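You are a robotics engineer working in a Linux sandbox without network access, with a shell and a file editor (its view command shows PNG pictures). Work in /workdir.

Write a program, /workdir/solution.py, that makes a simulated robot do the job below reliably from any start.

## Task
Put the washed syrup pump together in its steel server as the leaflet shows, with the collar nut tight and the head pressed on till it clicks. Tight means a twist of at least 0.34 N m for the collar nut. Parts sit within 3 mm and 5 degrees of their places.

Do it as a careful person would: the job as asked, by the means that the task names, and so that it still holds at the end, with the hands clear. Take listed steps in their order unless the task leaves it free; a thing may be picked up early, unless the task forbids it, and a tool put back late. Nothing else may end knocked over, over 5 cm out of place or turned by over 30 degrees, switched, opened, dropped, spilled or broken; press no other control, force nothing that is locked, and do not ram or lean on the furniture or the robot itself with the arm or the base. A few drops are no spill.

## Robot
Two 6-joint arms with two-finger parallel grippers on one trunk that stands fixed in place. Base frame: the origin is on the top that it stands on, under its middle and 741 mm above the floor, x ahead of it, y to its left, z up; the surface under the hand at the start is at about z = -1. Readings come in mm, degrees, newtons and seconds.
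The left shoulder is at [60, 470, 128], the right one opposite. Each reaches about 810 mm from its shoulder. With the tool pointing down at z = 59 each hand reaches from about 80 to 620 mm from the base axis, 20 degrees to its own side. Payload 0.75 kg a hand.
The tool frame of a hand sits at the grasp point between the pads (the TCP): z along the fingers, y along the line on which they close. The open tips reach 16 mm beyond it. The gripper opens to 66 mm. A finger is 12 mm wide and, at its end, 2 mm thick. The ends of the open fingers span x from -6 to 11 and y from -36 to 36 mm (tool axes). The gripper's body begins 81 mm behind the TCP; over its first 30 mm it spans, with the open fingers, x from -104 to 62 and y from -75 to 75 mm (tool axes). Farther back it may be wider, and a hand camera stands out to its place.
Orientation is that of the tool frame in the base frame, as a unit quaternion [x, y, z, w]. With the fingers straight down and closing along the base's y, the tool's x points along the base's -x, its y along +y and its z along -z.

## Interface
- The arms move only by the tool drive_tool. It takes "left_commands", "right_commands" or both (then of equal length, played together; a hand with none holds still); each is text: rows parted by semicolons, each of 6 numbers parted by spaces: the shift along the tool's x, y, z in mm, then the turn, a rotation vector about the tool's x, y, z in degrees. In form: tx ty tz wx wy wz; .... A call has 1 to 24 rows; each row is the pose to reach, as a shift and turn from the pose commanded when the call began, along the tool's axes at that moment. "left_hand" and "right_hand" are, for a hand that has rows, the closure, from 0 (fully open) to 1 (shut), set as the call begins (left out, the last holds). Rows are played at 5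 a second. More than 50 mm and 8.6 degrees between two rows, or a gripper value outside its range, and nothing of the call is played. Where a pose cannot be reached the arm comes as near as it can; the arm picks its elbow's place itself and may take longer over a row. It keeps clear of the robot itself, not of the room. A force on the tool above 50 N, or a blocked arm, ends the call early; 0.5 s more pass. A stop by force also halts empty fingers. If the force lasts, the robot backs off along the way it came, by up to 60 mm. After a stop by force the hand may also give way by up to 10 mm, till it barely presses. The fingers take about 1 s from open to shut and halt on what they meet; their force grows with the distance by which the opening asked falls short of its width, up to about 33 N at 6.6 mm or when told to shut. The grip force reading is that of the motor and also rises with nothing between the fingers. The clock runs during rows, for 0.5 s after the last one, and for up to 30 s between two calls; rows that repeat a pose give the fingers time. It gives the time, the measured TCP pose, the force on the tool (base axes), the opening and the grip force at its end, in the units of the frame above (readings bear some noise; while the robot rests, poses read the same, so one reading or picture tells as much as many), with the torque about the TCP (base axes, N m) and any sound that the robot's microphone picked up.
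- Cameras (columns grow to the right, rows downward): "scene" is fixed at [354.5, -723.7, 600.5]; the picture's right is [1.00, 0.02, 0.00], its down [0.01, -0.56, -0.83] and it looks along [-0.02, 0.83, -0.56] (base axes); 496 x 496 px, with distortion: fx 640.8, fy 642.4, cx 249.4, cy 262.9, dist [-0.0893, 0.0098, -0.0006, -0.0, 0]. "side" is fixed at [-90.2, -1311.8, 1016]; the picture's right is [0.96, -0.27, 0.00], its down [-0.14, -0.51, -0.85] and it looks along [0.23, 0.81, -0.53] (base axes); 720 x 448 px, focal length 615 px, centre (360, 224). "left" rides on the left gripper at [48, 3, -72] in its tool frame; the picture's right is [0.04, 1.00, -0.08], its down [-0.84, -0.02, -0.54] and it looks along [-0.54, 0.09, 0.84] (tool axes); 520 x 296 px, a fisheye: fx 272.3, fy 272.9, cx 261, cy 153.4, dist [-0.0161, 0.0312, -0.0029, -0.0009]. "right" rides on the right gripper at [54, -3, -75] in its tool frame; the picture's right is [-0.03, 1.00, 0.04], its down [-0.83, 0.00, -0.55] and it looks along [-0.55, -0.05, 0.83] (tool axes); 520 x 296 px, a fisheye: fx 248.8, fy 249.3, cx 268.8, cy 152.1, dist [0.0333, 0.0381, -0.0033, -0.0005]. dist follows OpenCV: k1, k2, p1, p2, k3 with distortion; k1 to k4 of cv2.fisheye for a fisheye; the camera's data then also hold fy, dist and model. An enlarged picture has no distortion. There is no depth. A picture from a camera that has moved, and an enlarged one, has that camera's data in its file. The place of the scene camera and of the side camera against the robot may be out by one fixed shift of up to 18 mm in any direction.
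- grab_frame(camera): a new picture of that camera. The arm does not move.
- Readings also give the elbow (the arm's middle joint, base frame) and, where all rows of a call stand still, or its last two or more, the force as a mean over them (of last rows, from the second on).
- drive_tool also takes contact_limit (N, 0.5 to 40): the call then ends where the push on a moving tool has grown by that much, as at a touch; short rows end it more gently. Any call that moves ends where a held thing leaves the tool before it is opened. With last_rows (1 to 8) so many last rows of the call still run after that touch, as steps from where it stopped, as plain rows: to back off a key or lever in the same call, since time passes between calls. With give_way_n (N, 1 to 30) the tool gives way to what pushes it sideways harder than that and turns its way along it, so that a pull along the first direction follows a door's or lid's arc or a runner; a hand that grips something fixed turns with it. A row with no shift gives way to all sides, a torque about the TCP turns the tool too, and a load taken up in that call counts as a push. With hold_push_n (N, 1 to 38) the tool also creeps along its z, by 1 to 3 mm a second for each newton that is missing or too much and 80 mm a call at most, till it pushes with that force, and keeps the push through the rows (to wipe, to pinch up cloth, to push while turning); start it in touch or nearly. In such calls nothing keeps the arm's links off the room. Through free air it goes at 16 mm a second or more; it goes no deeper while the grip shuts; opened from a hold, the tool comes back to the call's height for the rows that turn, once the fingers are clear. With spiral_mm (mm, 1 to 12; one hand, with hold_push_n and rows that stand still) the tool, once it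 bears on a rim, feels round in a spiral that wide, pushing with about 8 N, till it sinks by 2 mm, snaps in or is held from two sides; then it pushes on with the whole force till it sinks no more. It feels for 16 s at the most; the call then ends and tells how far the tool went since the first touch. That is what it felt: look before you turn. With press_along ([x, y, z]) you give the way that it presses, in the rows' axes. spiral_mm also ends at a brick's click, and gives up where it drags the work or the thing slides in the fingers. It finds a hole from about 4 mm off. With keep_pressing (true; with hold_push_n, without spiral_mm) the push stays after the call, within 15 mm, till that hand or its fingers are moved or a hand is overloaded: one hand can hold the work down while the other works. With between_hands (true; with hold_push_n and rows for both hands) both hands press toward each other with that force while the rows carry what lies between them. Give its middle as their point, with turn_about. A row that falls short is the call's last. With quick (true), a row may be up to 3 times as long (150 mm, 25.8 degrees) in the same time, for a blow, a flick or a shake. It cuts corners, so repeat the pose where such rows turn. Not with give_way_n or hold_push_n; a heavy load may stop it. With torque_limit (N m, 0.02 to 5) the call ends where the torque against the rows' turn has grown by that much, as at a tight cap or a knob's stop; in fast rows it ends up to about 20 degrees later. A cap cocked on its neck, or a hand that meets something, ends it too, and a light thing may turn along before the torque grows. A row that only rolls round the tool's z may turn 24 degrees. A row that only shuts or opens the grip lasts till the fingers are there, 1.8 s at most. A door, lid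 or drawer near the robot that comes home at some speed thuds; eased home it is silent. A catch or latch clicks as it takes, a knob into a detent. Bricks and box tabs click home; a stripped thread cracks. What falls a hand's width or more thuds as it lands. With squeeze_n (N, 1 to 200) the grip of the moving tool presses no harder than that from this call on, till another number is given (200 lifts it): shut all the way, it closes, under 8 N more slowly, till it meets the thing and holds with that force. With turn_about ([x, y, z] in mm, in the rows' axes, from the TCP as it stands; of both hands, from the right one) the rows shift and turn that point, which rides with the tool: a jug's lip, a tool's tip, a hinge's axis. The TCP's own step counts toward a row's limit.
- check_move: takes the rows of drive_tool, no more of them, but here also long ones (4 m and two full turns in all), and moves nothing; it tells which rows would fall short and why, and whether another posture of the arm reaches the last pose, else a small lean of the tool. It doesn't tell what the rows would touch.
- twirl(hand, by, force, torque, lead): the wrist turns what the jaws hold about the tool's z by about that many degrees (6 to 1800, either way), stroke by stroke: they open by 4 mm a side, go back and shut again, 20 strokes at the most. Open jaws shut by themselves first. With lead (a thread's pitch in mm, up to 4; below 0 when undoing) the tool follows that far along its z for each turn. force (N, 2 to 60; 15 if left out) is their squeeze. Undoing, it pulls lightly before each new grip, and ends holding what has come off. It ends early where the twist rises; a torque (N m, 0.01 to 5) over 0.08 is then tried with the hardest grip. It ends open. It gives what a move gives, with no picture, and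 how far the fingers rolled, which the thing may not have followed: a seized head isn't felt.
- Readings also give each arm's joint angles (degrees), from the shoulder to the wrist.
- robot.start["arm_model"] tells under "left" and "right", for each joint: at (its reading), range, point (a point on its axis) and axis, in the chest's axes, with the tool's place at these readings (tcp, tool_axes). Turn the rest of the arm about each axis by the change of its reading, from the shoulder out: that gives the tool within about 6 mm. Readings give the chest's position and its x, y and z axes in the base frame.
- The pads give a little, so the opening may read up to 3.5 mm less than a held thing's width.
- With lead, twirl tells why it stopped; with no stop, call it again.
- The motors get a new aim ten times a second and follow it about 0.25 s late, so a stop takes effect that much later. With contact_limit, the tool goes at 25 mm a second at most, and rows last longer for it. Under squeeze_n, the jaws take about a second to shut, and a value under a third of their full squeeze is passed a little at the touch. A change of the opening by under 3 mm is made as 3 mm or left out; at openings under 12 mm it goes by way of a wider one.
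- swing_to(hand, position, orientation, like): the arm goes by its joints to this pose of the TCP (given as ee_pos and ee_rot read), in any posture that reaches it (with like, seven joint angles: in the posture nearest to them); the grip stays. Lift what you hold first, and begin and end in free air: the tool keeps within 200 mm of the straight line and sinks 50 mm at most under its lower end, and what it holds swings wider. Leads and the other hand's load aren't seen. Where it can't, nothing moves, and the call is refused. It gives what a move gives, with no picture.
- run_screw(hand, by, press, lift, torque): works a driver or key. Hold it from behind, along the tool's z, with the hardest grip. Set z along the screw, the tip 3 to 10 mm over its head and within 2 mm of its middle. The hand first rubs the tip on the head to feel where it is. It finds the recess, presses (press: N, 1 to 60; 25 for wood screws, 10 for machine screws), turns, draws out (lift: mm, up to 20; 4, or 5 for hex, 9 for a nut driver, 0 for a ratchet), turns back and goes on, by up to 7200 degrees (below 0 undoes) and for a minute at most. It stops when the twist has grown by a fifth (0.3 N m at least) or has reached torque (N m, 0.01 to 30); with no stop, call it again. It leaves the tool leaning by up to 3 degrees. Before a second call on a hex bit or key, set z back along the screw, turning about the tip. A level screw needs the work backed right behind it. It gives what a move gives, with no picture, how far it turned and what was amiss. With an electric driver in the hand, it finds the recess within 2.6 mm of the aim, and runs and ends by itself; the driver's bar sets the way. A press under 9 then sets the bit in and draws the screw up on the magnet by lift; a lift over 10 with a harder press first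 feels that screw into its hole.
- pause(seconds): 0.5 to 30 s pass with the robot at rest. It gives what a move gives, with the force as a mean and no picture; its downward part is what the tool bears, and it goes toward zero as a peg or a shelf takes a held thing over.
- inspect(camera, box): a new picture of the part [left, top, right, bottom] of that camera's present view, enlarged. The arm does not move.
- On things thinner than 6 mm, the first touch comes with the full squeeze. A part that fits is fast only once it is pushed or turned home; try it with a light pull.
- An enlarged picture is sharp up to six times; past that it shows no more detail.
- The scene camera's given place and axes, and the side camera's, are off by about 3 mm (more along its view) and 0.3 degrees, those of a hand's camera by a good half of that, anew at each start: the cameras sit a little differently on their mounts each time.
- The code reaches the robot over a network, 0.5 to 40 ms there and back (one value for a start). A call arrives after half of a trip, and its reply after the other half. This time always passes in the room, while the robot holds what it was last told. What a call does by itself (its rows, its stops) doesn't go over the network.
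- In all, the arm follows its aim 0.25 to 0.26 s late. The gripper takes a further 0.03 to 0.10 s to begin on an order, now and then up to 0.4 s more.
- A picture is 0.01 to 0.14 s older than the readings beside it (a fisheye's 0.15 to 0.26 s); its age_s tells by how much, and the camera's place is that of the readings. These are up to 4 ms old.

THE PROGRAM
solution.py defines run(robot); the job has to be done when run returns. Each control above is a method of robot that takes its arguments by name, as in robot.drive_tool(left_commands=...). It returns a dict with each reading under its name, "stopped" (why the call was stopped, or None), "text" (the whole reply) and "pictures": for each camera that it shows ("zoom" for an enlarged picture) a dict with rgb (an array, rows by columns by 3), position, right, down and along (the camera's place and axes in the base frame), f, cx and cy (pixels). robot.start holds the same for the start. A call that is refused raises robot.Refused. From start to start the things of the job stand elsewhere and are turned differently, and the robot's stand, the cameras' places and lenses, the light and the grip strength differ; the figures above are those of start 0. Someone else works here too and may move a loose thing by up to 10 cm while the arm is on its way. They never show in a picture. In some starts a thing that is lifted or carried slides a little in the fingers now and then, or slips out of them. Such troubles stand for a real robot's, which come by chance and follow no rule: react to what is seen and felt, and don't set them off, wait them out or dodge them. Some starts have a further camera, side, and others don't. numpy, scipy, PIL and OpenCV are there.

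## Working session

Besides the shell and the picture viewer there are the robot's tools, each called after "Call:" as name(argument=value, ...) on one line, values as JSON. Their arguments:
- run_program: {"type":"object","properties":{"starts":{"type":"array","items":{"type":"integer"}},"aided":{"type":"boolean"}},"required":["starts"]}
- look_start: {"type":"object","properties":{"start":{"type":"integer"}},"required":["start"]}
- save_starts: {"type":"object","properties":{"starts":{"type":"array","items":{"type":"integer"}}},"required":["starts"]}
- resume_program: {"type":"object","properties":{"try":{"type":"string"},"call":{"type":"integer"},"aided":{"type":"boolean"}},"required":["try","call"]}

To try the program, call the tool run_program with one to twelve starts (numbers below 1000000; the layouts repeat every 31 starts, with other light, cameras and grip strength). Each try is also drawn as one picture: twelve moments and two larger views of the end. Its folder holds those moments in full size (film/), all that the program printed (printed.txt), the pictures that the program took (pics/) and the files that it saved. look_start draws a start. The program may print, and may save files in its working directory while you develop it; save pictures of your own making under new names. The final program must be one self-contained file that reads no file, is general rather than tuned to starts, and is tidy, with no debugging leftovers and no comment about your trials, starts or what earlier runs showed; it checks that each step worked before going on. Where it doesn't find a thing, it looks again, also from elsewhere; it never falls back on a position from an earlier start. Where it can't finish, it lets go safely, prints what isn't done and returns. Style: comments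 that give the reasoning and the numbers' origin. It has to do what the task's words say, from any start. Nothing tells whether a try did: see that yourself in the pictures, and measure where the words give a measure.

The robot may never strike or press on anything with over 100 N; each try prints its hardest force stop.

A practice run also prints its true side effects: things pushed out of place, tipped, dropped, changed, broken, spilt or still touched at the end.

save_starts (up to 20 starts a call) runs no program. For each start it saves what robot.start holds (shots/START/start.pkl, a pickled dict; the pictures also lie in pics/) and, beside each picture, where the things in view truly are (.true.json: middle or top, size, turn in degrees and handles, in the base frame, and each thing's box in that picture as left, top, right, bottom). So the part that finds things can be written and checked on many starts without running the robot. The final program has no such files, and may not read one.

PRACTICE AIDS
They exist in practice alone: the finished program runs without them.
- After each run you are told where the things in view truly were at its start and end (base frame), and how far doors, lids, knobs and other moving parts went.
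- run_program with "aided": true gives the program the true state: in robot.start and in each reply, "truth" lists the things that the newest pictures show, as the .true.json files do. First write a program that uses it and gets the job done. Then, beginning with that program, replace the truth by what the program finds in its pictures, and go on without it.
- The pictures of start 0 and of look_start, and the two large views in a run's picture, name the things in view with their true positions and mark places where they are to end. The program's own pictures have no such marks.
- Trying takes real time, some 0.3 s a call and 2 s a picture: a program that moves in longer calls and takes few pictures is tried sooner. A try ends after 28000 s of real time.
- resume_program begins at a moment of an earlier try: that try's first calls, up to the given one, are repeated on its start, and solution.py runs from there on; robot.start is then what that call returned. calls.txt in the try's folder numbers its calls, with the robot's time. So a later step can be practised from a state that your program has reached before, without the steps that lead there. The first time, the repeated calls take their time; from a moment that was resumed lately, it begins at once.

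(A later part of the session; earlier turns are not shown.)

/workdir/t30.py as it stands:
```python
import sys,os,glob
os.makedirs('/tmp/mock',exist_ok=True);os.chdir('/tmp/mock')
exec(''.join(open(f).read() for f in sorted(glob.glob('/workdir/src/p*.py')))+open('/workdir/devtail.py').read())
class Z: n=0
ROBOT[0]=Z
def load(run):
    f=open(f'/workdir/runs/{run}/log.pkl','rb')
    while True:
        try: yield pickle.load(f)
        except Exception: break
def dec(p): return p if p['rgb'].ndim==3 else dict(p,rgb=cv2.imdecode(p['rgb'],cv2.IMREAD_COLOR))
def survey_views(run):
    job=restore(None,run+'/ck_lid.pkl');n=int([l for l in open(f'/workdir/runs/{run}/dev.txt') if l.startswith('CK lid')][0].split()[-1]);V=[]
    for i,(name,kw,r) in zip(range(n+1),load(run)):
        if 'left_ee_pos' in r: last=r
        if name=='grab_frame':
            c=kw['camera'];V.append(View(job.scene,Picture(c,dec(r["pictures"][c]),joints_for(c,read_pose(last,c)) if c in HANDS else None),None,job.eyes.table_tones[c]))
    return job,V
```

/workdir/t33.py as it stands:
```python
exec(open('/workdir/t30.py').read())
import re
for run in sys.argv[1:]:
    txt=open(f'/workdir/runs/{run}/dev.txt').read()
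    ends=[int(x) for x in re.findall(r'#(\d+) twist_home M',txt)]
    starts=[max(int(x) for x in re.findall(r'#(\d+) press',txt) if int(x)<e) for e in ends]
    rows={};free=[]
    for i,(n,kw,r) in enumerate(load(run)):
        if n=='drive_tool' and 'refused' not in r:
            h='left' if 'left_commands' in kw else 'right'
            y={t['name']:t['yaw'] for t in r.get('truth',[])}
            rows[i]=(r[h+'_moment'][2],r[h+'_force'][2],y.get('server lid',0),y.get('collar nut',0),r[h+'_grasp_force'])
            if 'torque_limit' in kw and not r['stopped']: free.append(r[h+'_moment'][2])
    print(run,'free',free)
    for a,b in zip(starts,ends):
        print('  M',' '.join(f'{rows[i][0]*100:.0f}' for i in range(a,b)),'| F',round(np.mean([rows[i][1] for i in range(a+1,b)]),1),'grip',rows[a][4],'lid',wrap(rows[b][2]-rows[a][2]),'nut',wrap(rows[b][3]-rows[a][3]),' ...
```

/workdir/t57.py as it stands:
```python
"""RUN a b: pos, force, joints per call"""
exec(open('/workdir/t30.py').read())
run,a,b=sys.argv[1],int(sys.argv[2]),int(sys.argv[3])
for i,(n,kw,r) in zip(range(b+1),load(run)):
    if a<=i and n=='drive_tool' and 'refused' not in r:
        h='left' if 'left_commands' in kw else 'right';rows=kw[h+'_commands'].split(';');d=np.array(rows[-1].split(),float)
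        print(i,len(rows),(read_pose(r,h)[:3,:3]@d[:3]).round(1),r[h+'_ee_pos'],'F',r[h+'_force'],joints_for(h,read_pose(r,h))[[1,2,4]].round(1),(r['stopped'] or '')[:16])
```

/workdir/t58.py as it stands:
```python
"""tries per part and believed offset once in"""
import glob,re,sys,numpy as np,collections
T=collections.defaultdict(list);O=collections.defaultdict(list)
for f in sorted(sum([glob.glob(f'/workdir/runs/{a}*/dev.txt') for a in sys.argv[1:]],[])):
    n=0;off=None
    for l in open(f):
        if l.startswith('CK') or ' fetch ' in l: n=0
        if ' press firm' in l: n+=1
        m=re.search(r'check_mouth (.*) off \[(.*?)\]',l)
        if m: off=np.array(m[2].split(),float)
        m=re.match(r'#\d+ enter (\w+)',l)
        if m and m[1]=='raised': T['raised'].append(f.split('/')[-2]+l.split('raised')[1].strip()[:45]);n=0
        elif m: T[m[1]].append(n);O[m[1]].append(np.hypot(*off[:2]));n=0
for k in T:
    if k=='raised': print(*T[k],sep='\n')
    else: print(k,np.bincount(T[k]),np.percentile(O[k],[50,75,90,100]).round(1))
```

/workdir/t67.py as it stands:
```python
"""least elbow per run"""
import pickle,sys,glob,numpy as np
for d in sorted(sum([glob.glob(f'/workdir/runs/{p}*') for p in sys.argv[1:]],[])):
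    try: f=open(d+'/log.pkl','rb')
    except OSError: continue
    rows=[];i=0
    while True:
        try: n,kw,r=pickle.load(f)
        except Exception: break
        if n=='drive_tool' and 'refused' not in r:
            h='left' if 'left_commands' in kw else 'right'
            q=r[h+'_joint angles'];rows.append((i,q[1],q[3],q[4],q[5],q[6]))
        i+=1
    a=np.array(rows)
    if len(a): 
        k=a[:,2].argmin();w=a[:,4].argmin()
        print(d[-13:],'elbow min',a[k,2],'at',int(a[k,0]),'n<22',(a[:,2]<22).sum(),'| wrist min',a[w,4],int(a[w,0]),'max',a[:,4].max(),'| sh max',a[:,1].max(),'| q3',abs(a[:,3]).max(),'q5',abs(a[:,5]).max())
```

Call:
run_program(starts=[230,256,255,250,265,267,253,259,263], aided=true)

```text
start 230: the program ran to its end; ended at 1420 s after 991 calls; force stops 0; side effects: none; picture: runs/048_start230/film.png
truly, at the start (base frame, mm): syrup server middle [441.0, -12.0, 41.0], turned 146.0 degrees; server lid middle [385.0, 259.0, 7.0], turned -75.0 degrees; pump cylinder middle [446.0, 159.0, 42.0], turned -161.0 degrees; valve ball middle [323.0, -10.0, -1.0], turned -49.0 degrees; pump spring middle [502.0, 256.0, 14.0], turned 173.0 degrees; pump plunger middle [306.0, -43.0, 43.0], turned -41.0 degrees; portion ring middle [447.0, -202.0, -1.0], turned -106.0 degrees; valve ball middle [190.0, 39.0, -1.0], turned -28.0 degrees; collar nut middle [389.0, -188.0, 4.0], turned 149.0 degrees; pump head middle [304.0, -191.0, 7.0], turned -7.0 degrees; ball rest middle [269.0, 30.0, -3.0], turned -86.0 degrees; scrap tray middle [223.0, -352.0, 4.0], turned -64.0 degrees; letter tile middle [222.0, 365.0, 0.0], turned -105.0 degrees; letter tile middle [318.0, 394.0, 0.0], turned -76.0 degrees; leaflet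 middle [687.0, 132.0, 130.0], turned -82.0 degrees; letter tile middle [378.0, 451.0, 0.0], turned 8.0 degrees
truly, at the end (base frame, mm): syrup server middle [444.0, 47.0, 41.0], turned 35.0 degrees; server lid middle [444.0, 48.0, 96.0], turned 125.0 degrees; pump cylinder middle [445.0, 48.0, 70.0], turned 123.0 degrees; pump spring middle [443.0, 48.0, 54.0], turned 42.0 degrees; pump plunger middle [445.0, 48.0, 125.0], turned -136.0 degrees; portion ring middle [445.0, 48.0, 130.0], turned 2.0 degrees; valve ball middle [445.0, 48.0, 32.0], turned 23.0 degrees; collar nut middle [444.0, 48.0, 112.0], turned 66.0 degrees; pump head middle [458.0, 29.0, 176.0], turned 35.0 degrees; letter tile middle [250.0, 539.0, 0.0], turned -118.0 degrees; letter tile middle [307.0, 486.0, 0.0], turned -106.0 degrees; letter tile middle [189.0, 498.0, 0.0], turned 24.0 degrees; letter tile middle [378.0, 451.0, 0.0], turned 8.0 degrees; letter tile middle [318.0, 394.0, 0.0], turned -76.0 degrees; letter tile middle [222.0, 365.0, 0.0], turned -105.0 degrees; letter tile middle [495.0, 594.0, 0.0], turned -94.0 degrees
DONE calls 986 cpu 365 z 88.1 off [ 1.29 -0.17] tilt 0.1 yaw 0.2

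start 256: the program ran to its end; ended at 1194 s after 801 calls; force stops 0; side effects: none; picture: runs/048_start256/film.png
truly, at the start (base frame, mm): syrup server middle [377.0, -50.0, 42.0], turned -91.0 degrees; server lid middle [237.0, 138.0, 10.0], turned -176.0 degrees; pump cylinder middle [438.0, -226.0, 43.0], turned -163.0 degrees; valve ball middle [189.0, -69.0, 1.0], turned -82.0 degrees; pump spring middle [395.0, 242.0, 16.0], turned 56.0 degrees; pump plunger middle [430.0, 154.0, 44.0], turned -102.0 degrees; portion ring middle [464.0, -28.0, 2.0], turned 40.0 degrees; valve ball middle [92.0, -66.0, 1.0], turned 68.0 degrees; collar nut middle [365.0, -234.0, 6.0], turned -129.0 degrees; pump head middle [107.0, 6.0, 9.0], turned -99.0 degrees; ball rest middle [258.0, -62.0, -1.0], turned -62.0 degrees; letter tile middle [269.0, 293.0, 2.0], turned -93.0 degrees; scrap tray middle [216.0, -372.0, 7.0], turned -117.0 degrees; letter tile middle [290.0, 355.0, 2.0], turned -80.0 degrees; letter tile middle [412.0, 372.0, 2.0], turned 0.0 degrees; leaflet middle [661.0, -49.0, 119.0], turned -101.0 degrees
truly, at the end (base frame, mm): syrup server middle [373.0, 34.0, 42.0], turned -93.0 degrees; server lid middle [373.0, 35.0, 96.0], turned 177.0 degrees; pump cylinder middle [373.0, 34.0, 71.0], turned -90.0 degrees; valve ball middle [373.0, 34.0, 34.0], turned -119.0 degrees; pump spring middle [375.0, 33.0, 55.0], turned 39.0 degrees; pump plunger middle [374.0, 35.0, 125.0], turned -117.0 degrees; portion ring middle [373.0, 35.0, 129.0], turned -23.0 degrees; valve ball middle [374.0, 35.0, 165.0], turned 39.0 degrees; collar nut middle [373.0, 35.0, 112.0], turned -11.0 degrees; pump head middle [350.0, 36.0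, 174.0], turned -93.0 degrees; letter tile middle [210.0, 552.0, 2.0], turned -35.0 degrees; leaflet middle [496.0, -517.0, 119.0], turned -55.0 degrees; letter tile middle [342.0, 496.0, 2.0], turned -44.0 degrees; letter tile middle [316.0, 423.0, 2.0], turned -91.0 degrees; letter tile middle [433.0, 491.0, 2.0], turned -60.0 degrees; scrap tray middle [216.0, -372.0, 7.0], turned -117.0 degrees
DONE calls 796 cpu 194 z 87.9 off [ 1.13 -0.14] tilt 0.6 yaw 0.3

start 255: the program ran to its end; ended at 1331 s after 899 calls; force stops 0; side effects: none; picture: runs/048_start255/film.png
truly, at the start (base frame, mm): syrup server middle [455.0, -27.0, 40.0], turned 98.0 degrees; server lid middle [509.0, 223.0, 6.0], turned 3.0 degrees; pump cylinder middle [242.0, 12.0, 41.0], turned 86.0 degrees; valve ball middle [150.0, -122.0, -3.0], turned -43.0 degrees; pump spring middle [361.0, 166.0, 13.0], turned 149.0 degrees; pump plunger middle [319.0, -352.0, 42.0], turned 157.0 degrees; portion ring middle [469.0, -343.0, -2.0], turned 4.0 degrees; valve ball middle [430.0, -160.0, -3.0], turned -134.0 degrees; collar nut middle [307.0, -79.0, 2.0], turned -79.0 degrees; pump head middle [342.0, -182.0, 6.0], turned 161.0 degrees; letter tile middle [309.0, 217.0, -2.0], turned -87.0 degrees; ball rest middle [221.0, -77.0, -5.0], turned -112.0 degrees; leaflet middle [646.0, -133.0, 133.0], turned -88.0 degrees; letter tile middle [170.0, 265.0, -2.0], turned -130.0 degrees; scrap tray middle [263.0, -469.0, 2.0], turned -116.0 degrees; letter tile middle [265.0, 339.0, -2.0], turned -108.0 degrees
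truly, at the end (base frame, mm): syrup server middle [455.0, -28.0, 40.0], turned 98.0 degrees; server lid middle [455.0, -28.0, 96.0], turned -82.0 degrees; pump cylinder middle [455.0, -28.0, 70.0], turned 66.0 degrees; pump spring middle [455.0, -29.0, 53.0], turned 130.0 degrees; pump plunger middle [455.0, -28.0, 126.0], turned -177.0 degrees; portion ring middle [456.0, -28.0, 131.0], turned 103.0 degrees; collar nut middle [455.0, -28.0, 113.0], turned 12.0 degrees; pump head middle [479.0, -25.0, 178.0], turned 98.0 degrees; letter board middle [344.0, 641.0, 0.0], turned -97.0 degrees; scrap tray middle [263.0, -469.0, 2.0], turned -116.0 degrees; leaflet middle [519.0, -603.0, 133.0], turned -91.0 degrees; letter tile middle [272.0, 411.0, -2.0], turned -120.0 degrees; letter tile middle [352.0, 406.0, -2.0], turned -71.0 degrees; letter tile middle [265.0, 339.0, -2.0], turned -108.0 degrees; letter tile middle [377.0, 336.0, -2.0], turned 4.0 degrees; letter tile middle [179.0, 341.0, -2.0], turned -18.0 degrees
#97 None TROUBLE the lid is not where it was
DONE calls 894 cpu 230 z 88.3 off [ 0.62 -0.32] tilt 0.1 yaw -0.2

start 250: the program ran to its end; ended at 1087 s after 759 calls; force stops 0; side effects: none; picture: runs/048_start250/film.png
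truly, at the start (base frame, mm): syrup server middle [459.0, -240.0, 42.0], turned 91.0 degrees; server lid middle [345.0, -117.0, 10.0], turned 26.0 degrees; pump cylinder middle [221.0, -71.0, 43.0], turned -74.0 degrees; valve ball middle [211.0, -313.0, 1.0], turned 83.0 degrees; pump spring middle [425.0, 123.0, 16.0], turned -12.0 degrees; pump plunger middle [196.0, -174.0, 44.0], turned 166.0 degrees; portion ring middle [358.0, -388.0, 2.0], turned 130.0 degrees; valve ball middle [161.0, -253.0, 1.0], turned -53.0 degrees; collar nut middle [470.0, -59.0, 6.0], turned -171.0 degrees; pump head middle [259.0, -288.0, 9.0], turned -30.0 degrees; letter tile middle [229.0, 133.0, 3.0], turned -33.0 degrees; letter tile middle [312.0, 166.0, 3.0], turned -34.0 degrees; ball rest middle [245.0, -185.0, -1.0], turned 93.0 degrees; letter tile middle [363.0, 241.0, 3.0], turned -25.0 degrees; letter tile middle [264.0, 256.0, 3.0], turned -87.0 degrees; letter tile middle [151.0, 242.0, 3.0], turned -9.0 degrees
truly, at the end (base frame, mm): syrup server middle [462.0, -235.0, 42.0], turned 69.0 degrees; server lid middle [461.0, -235.0, 95.0], turned 69.0 degrees; pump cylinder middle [461.0, -234.0, 70.0], turned -88.0 degrees; valve ball middle [461.0, -234.0, 34.0], turned 42.0 degrees; pump spring middle [462.0, -235.0, 54.0], turned -65.0 degrees; pump plunger middle [461.0, -234.0, 123.0], turned 155.0 degrees; portion ring middle [461.0, -235.0, 128.0], turned -171.0 degrees; valve ball middle [461.0, -234.0, 163.0], turned -48.0 degrees; collar nut middle [461.0, -235.0, 111.0], turned -33.0 degrees; pump head middle [453.0, -256.0, 173.0], turned -20.0 degrees; scrap tray middle [235.0, -549.0, 7.0], turned -103.0 degrees; letter board middle [365.0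, 566.0, 4.0], turned -32.0 degrees; leaflet middle [565.0, -633.0, 131.0], turned -73.0 degrees; letter tile middle [388.0, 370.0, 3.0], turned -121.0 degrees; letter tile middle [319.0, 325.0, 3.0], turned -53.0 degrees; letter tile middle [179.0, 304.0, 3.0], turned -117.0 degrees
DONE calls 754 cpu 136 z 88.7 off [0.16 0.68] tilt 0.2 yaw 0.1

start 265: the program ran to its end; ended at 1051 s after 740 calls; force stops 0; side effects: none; picture: runs/048_start265/film.png
truly, at the start (base frame, mm): syrup server middle [436.0, 75.0, 39.0], turned -80.0 degrees; server lid middle [205.0, 281.0, 6.0], turned -71.0 degrees; pump cylinder middle [516.0, -45.0, 40.0], turned -112.0 degrees; valve ball middle [376.0, 242.0, -2.0], turned -67.0 degrees; pump spring middle [386.0, 159.0, 13.0], turned -82.0 degrees; pump plunger middle [338.0, 187.0, 41.0], turned -36.0 degrees; portion ring middle [127.0, -3.0, -2.0], turned 162.0 degrees; valve ball middle [341.0, -162.0, -2.0], turned -100.0 degrees; collar nut middle [399.0, -93.0, 3.0], turned 149.0 degrees; pump head middle [295.0, -30.0, 6.0], turned 171.0 degrees; scrap tray middle [277.0, -226.0, 2.0], turned -119.0 degrees; ball rest middle [276.0, 124.0, -4.0], turned -130.0 degrees; leaflet middle [556.0, -367.0, 133.0], turned -90.0 degrees; leaflet middle [648.0, 199.0, 133.0], turned -90.0 degrees; letter tile middle [304.0, 487.0, -1.0], turned -97.0 degrees; letter tile middle [202.0, 476.0, -1.0], turned -86.0 degrees
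truly, at the end (base frame, mm): syrup server middle [438.0, 74.0, 39.0], turned -98.0 degrees; server lid middle [438.0, 75.0, 93.0], turned -98.0 degrees; pump cylinder middle [438.0, 75.0, 68.0], turned -129.0 degrees; pump spring middle [439.0, 74.0, 52.0], turned -142.0 degrees; pump plunger middle [438.0, 75.0, 121.0], turned -51.0 degrees; portion ring middle [438.0, 75.0, 126.0], turned 70.0 degrees; collar nut middle [438.0, 75.0, 109.0], turned 125.0 degrees; pump head middle [441.0, 98.0, 171.0], turned 172.0 degrees; letter tile middle [294.0, 568.0, -1.0], turned -90.0 degrees; letter tile middle [224.0, 545.0, -1.0], turned -6.0 degrees; letter tile middle [329.0, 626.0, -1.0], turned -109.0 degrees; letter tile middle [243.0, 638.0, -1.0], turned -35.0 degrees; letter tile middle [362.0, 554.0, -1.0], turned 6.0 degrees; letter tile middle [304.0, 487.0, -1.0], turned -97.0 degrees; letter tile middle [202.0, 476.0, -1.0], turned -86.0 degrees; letter tile middle [434.0, 529.0, -1.0], turned -66.0 degrees
#573 None TROUBLE the ring is not where it was
DONE calls 735 cpu 133 z 87.7 off [-0.49  0.52] tilt 0.5 yaw 0.2

start 267: the program ran to its end; ended at 1185 s after 832 calls; force stops 0; side effects: none; picture: runs/048_start267/film.png
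truly, at the start (base frame, mm): syrup server middle [418.0, -45.0, 40.0], turned -74.0 degrees; server lid middle [172.0, 16.0, 7.0], turned -167.0 degrees; pump cylinder middle [550.0, -193.0, 41.0], turned -9.0 degrees; valve ball middle [411.0, -255.0, -1.0], turned 90.0 degrees; pump spring middle [548.0, 155.0, 13.0], turned -12.0 degrees; pump plunger middle [344.0, -243.0, 42.0], turned 56.0 degrees; portion ring middle [557.0, -130.0, -1.0], turned 48.0 degrees; valve ball middle [578.0, -26.0, -1.0], turned -94.0 degrees; collar nut middle [313.0, -169.0, 3.0], turned -180.0 degrees; pump head middle [389.0, -345.0, 7.0], turned -104.0 degrees; ball rest middle [295.0, -51.0, -4.0], turned -101.0 degrees; letter tile middle [382.0, 293.0, -1.0], turned -124.0 degrees; letter tile middle [197.0, 308.0, -1.0], turned -121.0 degrees; letter tile middle [314.0, 359.0, -1.0], turned -76.0 degrees; letter tile middle [473.0, 325.0, -1.0], turned -33.0 degrees; letter tile middle [252.0, 361.0, -1.0], turned 5.0 degrees
truly, at the end (base frame, mm): syrup server middle [389.0, 4.0, 40.0], turned -74.0 degrees; server lid middle [389.0, 4.0, 94.0], turned -164.0 degrees; pump cylinder middle [389.0, 5.0, 69.0], turned 18.0 degrees; valve ball middle [389.0, 5.0, 32.0], turned 72.0 degrees; pump spring middle [390.0, 5.0, 53.0], turned -39.0 degrees; pump plunger middle [389.0, 4.0, 123.0], turned 73.0 degrees; portion ring middle [389.0, 4.0, 128.0], turned 52.0 degrees; valve ball middle [389.0, 4.0, 164.0], turned -64.0 degrees; collar nut middle [389.0, 4.0, 110.0], turned 148.0 degrees; pump head middle [395.0, -18.0, 173.0], turned 16.0 degrees; letter board middle [357.0, 660.0, 1.0], turned -87.0 degrees; letter tile middle [239.0, 453.0, -1.0], turned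 -139.0 degrees; scrap tray middle [245.0, -458.0, 3.0], turned -71.0 degrees; letter tile middle [364.0, 448.0, -1.0], turned -74.0 degrees; letter tile middle [455.0, 466.0, -1.0], turned -66.0 degrees; letter tile middle [252.0, 361.0, -1.0], turned 5.0 degrees
DONE calls 827 cpu 261 z 88.3 off [0.92 0.8 ] tilt 1.2 yaw 0.2

start 253: the program ran to its end; ended at 1008 s after 704 calls; force stops 0; side effects: none; picture: runs/048_start253/film.png
truly, at the start (base frame, mm): syrup server middle [243.0, -392.0, 40.0], turned 89.0 degrees; server lid middle [140.0, -49.0, 7.0], turned -3.0 degrees; pump cylinder middle [368.0, -25.0, 41.0], turned 155.0 degrees; valve ball middle [497.0, -202.0, -2.0], turned 160.0 degrees; pump spring middle [291.0, 33.0, 13.0], turned -4.0 degrees; pump plunger middle [406.0, -379.0, 42.0], turned -110.0 degrees; portion ring middle [136.0, -210.0, -1.0], turned -179.0 degrees; valve ball middle [446.0, -248.0, -2.0], turned 70.0 degrees; collar nut middle [389.0, -305.0, 3.0], turned 34.0 degrees; pump head middle [386.0, -482.0, 6.0], turned -145.0 degrees; letter board middle [366.0, 471.0, 1.0], turned -156.0 degrees; letter tile middle [438.0, 303.0, -1.0], turned -43.0 degrees; ball rest middle [271.0, -194.0, -4.0], turned -149.0 degrees; letter tile middle [300.0, 271.0, -1.0], turned -88.0 degrees; letter tile middle [541.0, 254.0, -1.0], turned -140.0 degrees; letter tile middle [351.0, 201.0, -1.0], turned -140.0 degrees
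truly, at the end (base frame, mm): syrup server middle [243.0, -391.0, 40.0], turned 88.0 degrees; server lid middle [244.0, -391.0, 95.0], turned -2.0 degrees; pump cylinder middle [243.0, -391.0, 69.0], turned 124.0 degrees; pump spring middle [243.0, -390.0, 53.0], turned -50.0 degrees; pump plunger middle [243.0, -391.0, 124.0], turned -106.0 degrees; portion ring middle [243.0, -392.0, 129.0], turned 128.0 degrees; collar nut middle [244.0, -391.0, 111.0], turned -114.0 degrees; pump head middle [219.0, -391.0, 175.0], turned -92.0 degrees; letter board middle [366.0, 471.0, 1.0], turned -156.0 degrees; scrap tray middle [143.0, -629.0, 3.0], turned -85.0 degrees; leaflet middle [505.0, -746.0, 116.0], turned -107.0 degrees; letter tile middle [300.0, 271.0, -1.0], turned -88.0 degrees; letter tile middle [438.0, 303.0, -1.0], turned -43.0 degrees
#64 None TROUBLE the lid is not where it was
DONE calls 699 cpu 171 z 88.3 off [0.26 0.16] tilt 1.0 yaw -0.1

start 259: the program ran to its end; ended at 1286 s after 899 calls; force stops 1, the hardest at 50 N; side effects: none; picture: runs/048_start259/film.png
truly, at the start (base frame, mm): syrup server middle [412.0, -96.0, 40.0], turned 109.0 degrees; server lid middle [448.0, 227.0, 7.0], turned -130.0 degrees; pump cylinder middle [241.0, 162.0, 41.0], turned -5.0 degrees; valve ball middle [487.0, -256.0, -2.0], turned 138.0 degrees; pump spring middle [411.0, 17.0, 13.0], turned -85.0 degrees; pump plunger middle [521.0, -51.0, 42.0], turned 18.0 degrees; portion ring middle [499.0, -171.0, -2.0], turned 171.0 degrees; valve ball middle [444.0, -212.0, -2.0], turned -156.0 degrees; collar nut middle [388.0, -217.0, 3.0], turned 180.0 degrees; pump head middle [228.0, -196.0, 6.0], turned 139.0 degrees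; ball rest middle [281.0, -44.0, -5.0], turned -82.0 degrees; scrap tray middle [296.0, -395.0, 2.0], turned -57.0 degrees; letter tile middle [289.0, 291.0, -1.0], turned -103.0 degrees; letter tile middle [217.0, 293.0, -1.0], turned -76.0 degrees; letter tile middle [376.0, 340.0, -1.0], turned 22.0 degrees; leaflet middle [564.0, -551.0, 123.0], turned -88.0 degrees
truly, at the end (base frame, mm): syrup server middle [413.0, -96.0, 40.0], turned 109.0 degrees; server lid middle [413.0, -96.0, 96.0], turned -162.0 degrees; pump cylinder middle [413.0, -96.0, 70.0], turned -30.0 degrees; valve ball middle [413.0, -96.0, 32.0], turned -43.0 degrees; pump spring middle [415.0, -96.0, 54.0], turned -78.0 degrees; pump plunger middle [413.0, -96.0, 126.0], turned 8.0 degrees; portion ring middle [413.0, -96.0, 130.0], turned 122.0 degrees; valve ball middle [413.0, -96.0, 168.0], turned 166.0 degrees; collar nut middle [413.0, -96.0, 113.0], turned -112.0 degrees; pump head middle [436.0, -89.0, 178.0], turned 109.0 degrees; letter board middle [323.0, 665.0, 0.0], turned -85.0 degrees; letter tile middle [198.0, 452.0, -1.0], turned -80.0 degrees; letter tile middle [326.0, 440.0, -1.0], turned -32.0 degrees; letter tile middle [404.0, 484.0, -1.0], turned -79.0 degrees; scrap tray middle [296.0, -395.0, 2.0], turned -57.0 degrees; letter tile middle [290.0, 375.0, -1.0], turned -97.0 degrees
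#489 nut TROUBLE stopped in row 2 (right hand): the force on the tool passed its limit at 50 N (the reading
DONE calls 894 cpu 148 z 87.8 off [ 0.56 -0.03] tilt 0.6 yaw -0.1

start 263: the program ran to its end; ended at 838 s after 578 calls; force stops 0; side effects: none; picture: runs/048_start263/film.png
truly, at the start (base frame, mm): syrup server middle [358.0, 201.0, 38.0], turned -87.0 degrees; server lid middle [272.0, 439.0, 5.0], turned -40.0 degrees; pump cylinder middle [403.0, -10.0, 39.0], turned -103.0 degrees; pump spring middle [496.0, 522.0, 11.0], turned 82.0 degrees; pump plunger middle [418.0, 343.0, 39.0], turned -128.0 degrees; portion ring middle [157.0, 231.0, -3.0], turned -19.0 degrees; valve ball middle [126.0, 64.0, -3.0], turned -108.0 degrees; collar nut middle [332.0, -133.0, 2.0], turned 90.0 degrees; pump head middle [246.0, 2.0, 5.0], turned -69.0 degrees; leaflet middle [509.0, -296.0, 124.0], turned -90.0 degrees; ball rest middle [246.0, 213.0, -5.0], turned -93.0 degrees; scrap tray middle [194.0, -165.0, 3.0], turned -121.0 degrees; letter tile middle [229.0, 568.0, -2.0], turned -83.0 degrees; letter tile middle [362.0, 557.0, -2.0], turned -128.0 degrees
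truly, at the end (base frame, mm): syrup server middle [358.0, 201.0, 38.0], turned -88.0 degrees; server lid middle [358.0, 202.0, 91.0], turned -88.0 degrees; pump cylinder middle [359.0, 202.0, 66.0], turned -90.0 degrees; pump spring middle [358.0, 203.0, 50.0], turned 19.0 degrees; pump plunger middle [359.0, 201.0, 119.0], turned -150.0 degrees; portion ring middle [359.0, 201.0, 124.0], turned 5.0 degrees; valve ball middle [359.0, 202.0, 29.0], turned -35.0 degrees; collar nut middle [358.0, 202.0, 107.0], turned 171.0 degrees; pump head middle [336.0, 200.0, 169.0], turned -87.0 degrees; letter tile middle [290.0, 614.0, -2.0], turned -140.0 degrees; letter tile middle [229.0, 568.0, -2.0], turned -83.0 degrees; letter tile middle [362.0, 557.0, -2.0], turned -128.0 degrees; letter tile middle [175.0, 635.0, -2.0], turned -34.0 degrees; letter tile middle [411.0, 607.0, -2.0], turned 17.0 degrees; letter tile middle [359.0, 705.0, -2.0], turned -76.0 degrees; letter tile middle [215.0, 718.0, -2.0], turned -51.0 degrees
DONE calls 573 cpu 142 z 88.3 off [ 1.   -0.81] tilt 0.4 yaw 0.2
```

```bash
cd /workdir && awk '/^ *#/{n=substr($1,2)+0; if(n>=425&&n<=560)print} /TROUBLE/{print}' runs/048_start259/dev.txt | cut -c1-170; python3 t57.py 048_start259 462 495 | cut -c1-150
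```

```text
  #426 r nut:90/134/1.2
  #428 r nut:96/134/0.6
  #434 r nut:97/133/0.4
#434 take nut right open 52.9 lean/twist [  -0.2 -112.4] mid [3.41 0.08 8.83] 
#434 fetch nut  
  #438 r nut:93/134/0.2 rin:92/120/1.0 plu:93/83/1.2 cyl:92/73/1.2 lid:83/42/4.1
  #439 r nut:89/134/1.0 rin:99/120/0.5 plu:75/116/0.8 cyl:69/83/0.4
  #440 r nut:89/134/0.4 rin:85/120/0.5 plu:92/116/0.6 cyl:89/83/0.8 lid:82/44/4.0
#440 check_mouth nut off [ -0.15 -44.6   40.06] tilt 0.7 lean -0.1 mid [3.43 0.05 8.76] 
  #442 r nut:93/134/0.2 rin:92/114/0.9 lid:83/54/3.2 cyl:68/41/2.6 plu:0/0/0.0!
#442 check_mouth nut off [ 1.28 -1.85 31.98] tilt 0.3 lean -0.1 mid [3.43 0.06 8.76] 
  #444 r nut:91/134/0.1 rin:88/52/1.1 plu:80/40/2.0
#444 check_mouth nut off [-0.55  0.72  4.23] tilt 0.2 lean -0.1 mid [3.44 0.06 8.74] 
  #453 r nut:93/134/0.1 rin:87/54/0.5 plu:78/50/1.1
#453 check_mouth nut off [-0.94 -0.05  3.  ] tilt 1.0 lean -0.1 mid [3.44 0.06 8.74] 
  #462 r nut:91/134/0.1 plu:90/52/1.0 rin:85/46/0.5
#462 check_mouth nut off [-0.08  0.77  0.14] tilt 1.4 lean -0.1 mid [3.44 0.06 8.74] 
  #471 r nut:89/134/0.1 rin:87/60/0.8 plu:83/36/1.3
#471 check_mouth nut off [0.11 0.43 4.87] tilt 1.3 lean -0.1 mid [3.45 0.06 8.73] 
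#480 press firm False miss [ 0.23 -0.92 -0.62 -0.35  0.15 -0.08] F [-0.6, -0.8, 1.5] 
  #481 r nut:90/128/0.2 plu:94/64/1.1 rin:82/40/0.4
#481 check_mouth nut off [-0.75 -0.51 -6.06] tilt 0.4 lean -0.1 mid [3.44 0.04 8.74] 
#481 enter nut  
#489 heard None stopped stopped in row 2 (right hand): the force on the tool passed its limit at 50 N (the readings are from after the
#489 press raised Trouble('stopped in row 2 (right hand): the force on the tool passed its limit at 50 N (the readings are from after the 
#489 seat raised Trouble('stopped in row 2 (right hand): the force on the tool passed its limit at 50 N (the readings are from after the 
TROUBLE nut stopped in row 2 (right hand): the force on the tool passed its limit at 50 N (the readings are from after the stop); the commanded pose is now the measured o
#492 fetch nut  
#501 press firm False miss [ 1.02  0.53  0.65 -0.37 -0.03  0.12] F [5.7, 5.5, 1.7] 
#502 stroke right [ 7.  0. 46. 90.] 
#502 stroke left [ 58.  38. -58.  30.] 
#502 stroke right [ 7.  0. 46. 90.] 
#502 stroke right [ 7.  0. 46. 90.] 
  #506 r nut:90/108/0.8 plu:97/69/1.5
#510 regrip_nut z 26.1 off [ 0.13 -0.17] tilt 0.2 yaw 5.7 server 18.4 open 53.2 
#511 heard None stopped stopped in row 6 (right hand): the torque grew by the amount asked; the commanded pose is now the measured one
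  #515 r nut:92/110/0.6 plu:80/49/1.1
#517 regrip_nut z 26.4 off [-0.04 -0.32] tilt 0.3 yaw 5.7 server 18.4 open 53.5 
#517 stroke right [ 7.  0. 46. 90.] 
  #521 r nut:86/111/0.4 plu:97/67/1.2
#530 regrip_nut z 26.0 off [-0.11 -0.34] tilt 0.3 yaw 5.7 server 18.4 open 51.8 
#535 heard None stopped stopped in row 4 (right hand): the torque grew by the amount asked; the commanded pose is now the measured one
  #539 r nut:91/111/0.5 plu:90/51/1.5
#548 regrip_nut z 25.2 off [-0.32 -0.26] tilt 0.3 yaw 5.7 server 18.4 open 51.5 
#548 stroke right [ 7.  0. 46. 90.] 
  #552 r nut:86/111/0.6 plu:86/44/0.9
463 4 [ 0.2 -1.5  3. ] [415.8, -92.2, 179.5] F [-2.6, -2.4, 0.1] [ 36.8  44.2 100.5] 
464 4 [ 0.1 -0.1  0. ] [416.0, -92.3, 179.5] F [-4.3, -4.5, -2.6] [ 36.7  44.3 100.3] 
465 4 [0. 0. 0.] [416.3, -92.6, 179.5] F [-4.8, -5.4, -1.9] [ 36.8  44.3 100.4] 
466 4 [0. 0. 0.] [416.6, -92.6, 179.5] F [0.7, -0.4, 0.9] [ 36.8  44.2 100.3] 
467 4 [-0.5  0.4 -0. ] [416.4, -92.1, 178.6] F [1.4, 0.8, 1.8] [ 36.8  44.3 100.2] 
468 4 [-0.1 -0.1  1.2] [416.1, -92.5, 178.6] F [-3.8, -3.6, -2.6] [ 36.8  44.4 100.3] 
469 4 [-0.  -0.   0.9] [415.2, -93.3, 179.5] F [-6.2, -5.7, -3.8] [ 36.8  44.3 100.7] 
470 4 [0.5 0.5 1.3] [415.7, -92.4, 182.4] F [-5.5, -6.6, -3.3] [ 36.8  43.7 100.9] 
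472 4 [ 0.3  0.3 -4. ] [416.5, -92.0, 182.0] F [1.6, 1.4, 2.5] [ 36.7  43.9 100.4] 
473 4 [-2.8 -2.9 -7.3] [415.1, -93.4, 176.6] F [0.9, 1.3, 1.6] [ 37.1  44.2 100.9] 
474 4 [-0.8 -0.8 25.9] [416.4, -92.1, 178.6] F [7.3, 7.0, 2.4] [35.5 46.6 98.1] 
475 4 [-0.3 -0.4  1.1] [416.2, -92.2, 179.3] F [5.0, 5.9, 0.8] [35.4 46.7 98. ] 
476 4 [-0.4 -0.4  0.7] [415.3, -93.1, 181.3] F [7.4, 8.7, 2.4] [34.9 47.2 97.9] 
477 4 [0.9 1.  0. ] [415.8, -92.6, 181.1] F [5.1, 5.6, 1.3] [34.4 48.1 96.9] 
478 4 [0. 0. 0.] [415.9, -92.6, 181.2] F [5.4, 5.2, 3.3] [34.4 48.  96.9] 
479 4 [-2.  -2.1 -5.3] [414.6, -93.7, 178.9] F [3.8, 4.0, 1.1] [34.4 48.5 97. ] 
480 5 [  3.3   1.  -26.8] [416.0, -93.7, 172.0] F [-0.6, -0.8, 1.5] [35.1 48.6 96.8] 
482 2 [-0.1 -0.1 -4.2] [416.3, -93.3, 167.6] F [1.2, 0.7, 3.0] [35.1 49.5 95.9] 
483 2 [-0.1 -0.1 -3.5] [416.7, -93.0, 164.3] F [1.4, 1.6, 2.1] [35.1 50.  95.3] 
484 2 [-0.3 -0.2 -3.9] [416.2, -93.8, 157.0] F [2.5, 1.9, 3.0] [35.1 51.5 94.2] 
485 2 [-0.   0.3 -3.5] [415.9, -93.9, 149.8] F [2.1, 3.8, 1.5] [35. 53. 93.] 
486 2 [-0.   0.5 -4.3] [416.4, -93.9, 145.0] F [3.1, 3.4, 1.8] [35.  53.9 92. ] 
487 2 [-0.2  0.5 -3.5] [416.3, -93.5, 134.6] F [3.5, 4.6, 1.6] [35.1 55.8 90. ] 
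488 2 [-0.2  0.5 -3.5] [416.6, -93.1, 132.9] F [4.0, 4.3, 0.9] [35.1 56.1 89.6] 
489 2 [-0.4  0.2 -3.5] [414.8, -92.8, 128.8] F [-1.1, -2.8, 1.4] [35.1 57.  89. ] stopped in row 2
490 2 [0. 0. 0.] [414.8, -92.9, 128.8] F [-1.4, -0.7, -2.6] [35. 57. 89.] 
491 4 [0. 0. 0.] [414.8, -92.9, 128.8] F [-0.6, -0.8, -1.2] [35. 57. 89.] 
492 6 [ 0.   2.3 39.6] [414.4, -91.9, 174.3] F [-6.0, -6.9, -4.1] [36.6 45.6 99.5] 
493 2 [-0.7 -0.7 -5. ] [414.9, -91.4, 170.7] F [1.8, 2.4, 2.0] [36.5 46.4 98.7] 
494 2 [-0.1 -0.1 -4. ] [415.0, -91.2, 165.8] F [2.4, 3.1, 2.5] [36.5 47.3 97.9] 
495 2 [-0.1 -0.2 -3.7] [415.1, -91.4, 159.2] F [3.4, 3.7, 2.1] [36.6 48.5 96.9] 
```

```bash
cd /workdir && python3 t33.py $(ls runs | grep ^048) | grep -v free | cut -c1-220; python3 t67.py 048; python3 t58.py 048
```

```text
  M 5 6 7 7 3 3 6 4 | F 16.7 grip 33.2 lid 0.0 nut -10.0 rel -130.0
  M 1 27 26 34 33 28 32 32 42 33 32 38 34 37 38 36 44 35 36 39 45 44 44 43 41 42 | F 20.4 grip 32.8 lid -30.0 nut -30.0 rel -54.0
  M 1 22 36 32 33 32 33 34 39 38 33 40 40 40 34 49 42 40 40 40 38 52 51 49 | F 21.1 grip 33.2 lid -23.0 nut -27.0 rel -59.0
  M 4 47 49 48 58 37 53 48 61 | F 16.8 grip 33.2 lid -6.0 nut -10.0 rel -103.0
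  M -8 31 39 43 34 17 22 -10 -6 12 14 21 39 | F 18.4 grip 33.1 lid 0.0 nut -2.0 rel -106.0
  M -8 15 38 58 43 45 50 17 16 0 -6 -6 | F 17.3 grip 33.0 lid 0.0 nut 0.0 rel -111.0
  M 8 24 45 69 57 | F 12.6 grip 32.9 lid -1.0 nut -2.0 rel -113.0
  M -2 9 4 6 8 5 3 9 | F 17.4 grip 32.7 lid 0.0 nut -10.0 rel -54.0
  M 19 33 40 52 48 55 | F 13.4 grip 33.3 lid 0.0 nut -4.0 rel 94.0
  M -9 24 44 56 52 63 | F 14.8 grip 33.1 lid -1.0 nut -3.0 rel 173.0
  M -3 0 3 4 4 4 4 2 | F 14.1 grip 33.2 lid 0.0 nut -10.0 rel -111.0
  M -3 26 47 59 62 | F 13.8 grip 32.9 lid -1.0 nut -2.0 rel 50.0
  M 8 31 51 57 57 | F 15.3 grip 33.0 lid 0.0 nut -2.0 rel -101.0
  M -3 22 43 53 44 53 43 52 34 55 52 62 | F 17.9 grip 32.0 lid -5.0 nut -8.0 rel -137.0
  M -8 23 27 35 40 50 56 47 59 | F 16.7 grip 32.5 lid 0.0 nut -7.0 rel -48.0
/048_start230 elbow min 15.0 at 718 n<22 31 | wrist min 28.1 97 max 120.6 | sh max 58.1 | q3 46.1 q5 124.9
/048_start250 elbow min 29.2 at 1 n<22 0 | wrist min 29.9 606 max 118.9 | sh max 57.4 | q3 37.5 q5 111.4
/048_start253 elbow min 51.0 at 32 n<22 0 | wrist min 35.7 624 max 117.4 | sh max 35.0 | q3 21.1 q5 98.3
/048_start255 elbow min 29.7 at 348 n<22 0 | wrist min 25.6 362 max 117.3 | sh max 50.9 | q3 57.0 q5 157.8
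/048_start256 elbow min 22.9 at 759 n<22 0 | wrist min 27.0 711 max 121.2 | sh max 59.5 | q3 26.4 q5 154.0
/048_start259 elbow min 30.2 at 437 n<22 0 | wrist min 24.2 280 max 120.0 | sh max 47.0 | q3 31.1 q5 90.8
/048_start263 elbow min 41.6 at 301 n<22 0 | wrist min 37.0 67 max 117.0 | sh max 55.6 | q3 21.1 q5 135.0
/048_start265 elbow min 21.4 at 231 n<22 1 | wrist min 27.7 155 max 117.4 | sh max 60.4 | q3 54.1 q5 116.0
/048_start267 elbow min 21.2 at 510 n<22 1 | wrist min 26.1 105 max 120.4 | sh max 57.6 | q3 49.9 q5 129.1
lid [0 8 1] [0.8 1.  1.5 1.6]
cylinder [0 9] [0.8 0.9 1.2 1.7]
inlet [9] [0.8 1.  1.  1.1]
spring [0 8 1] [0.6 0.7 1.2 1.7]
plunger [0 9] [0.9 1.1 1.2 1.3]
nut [0 9] [0.7 1.  1.5 2.1]
ring [0 9] [0.6 1.  1.  1.1]
outlet [9] [0.6 0.7 0.7 0.9]
head [0 9] [0.6 0.8 0.9 1.1]
```

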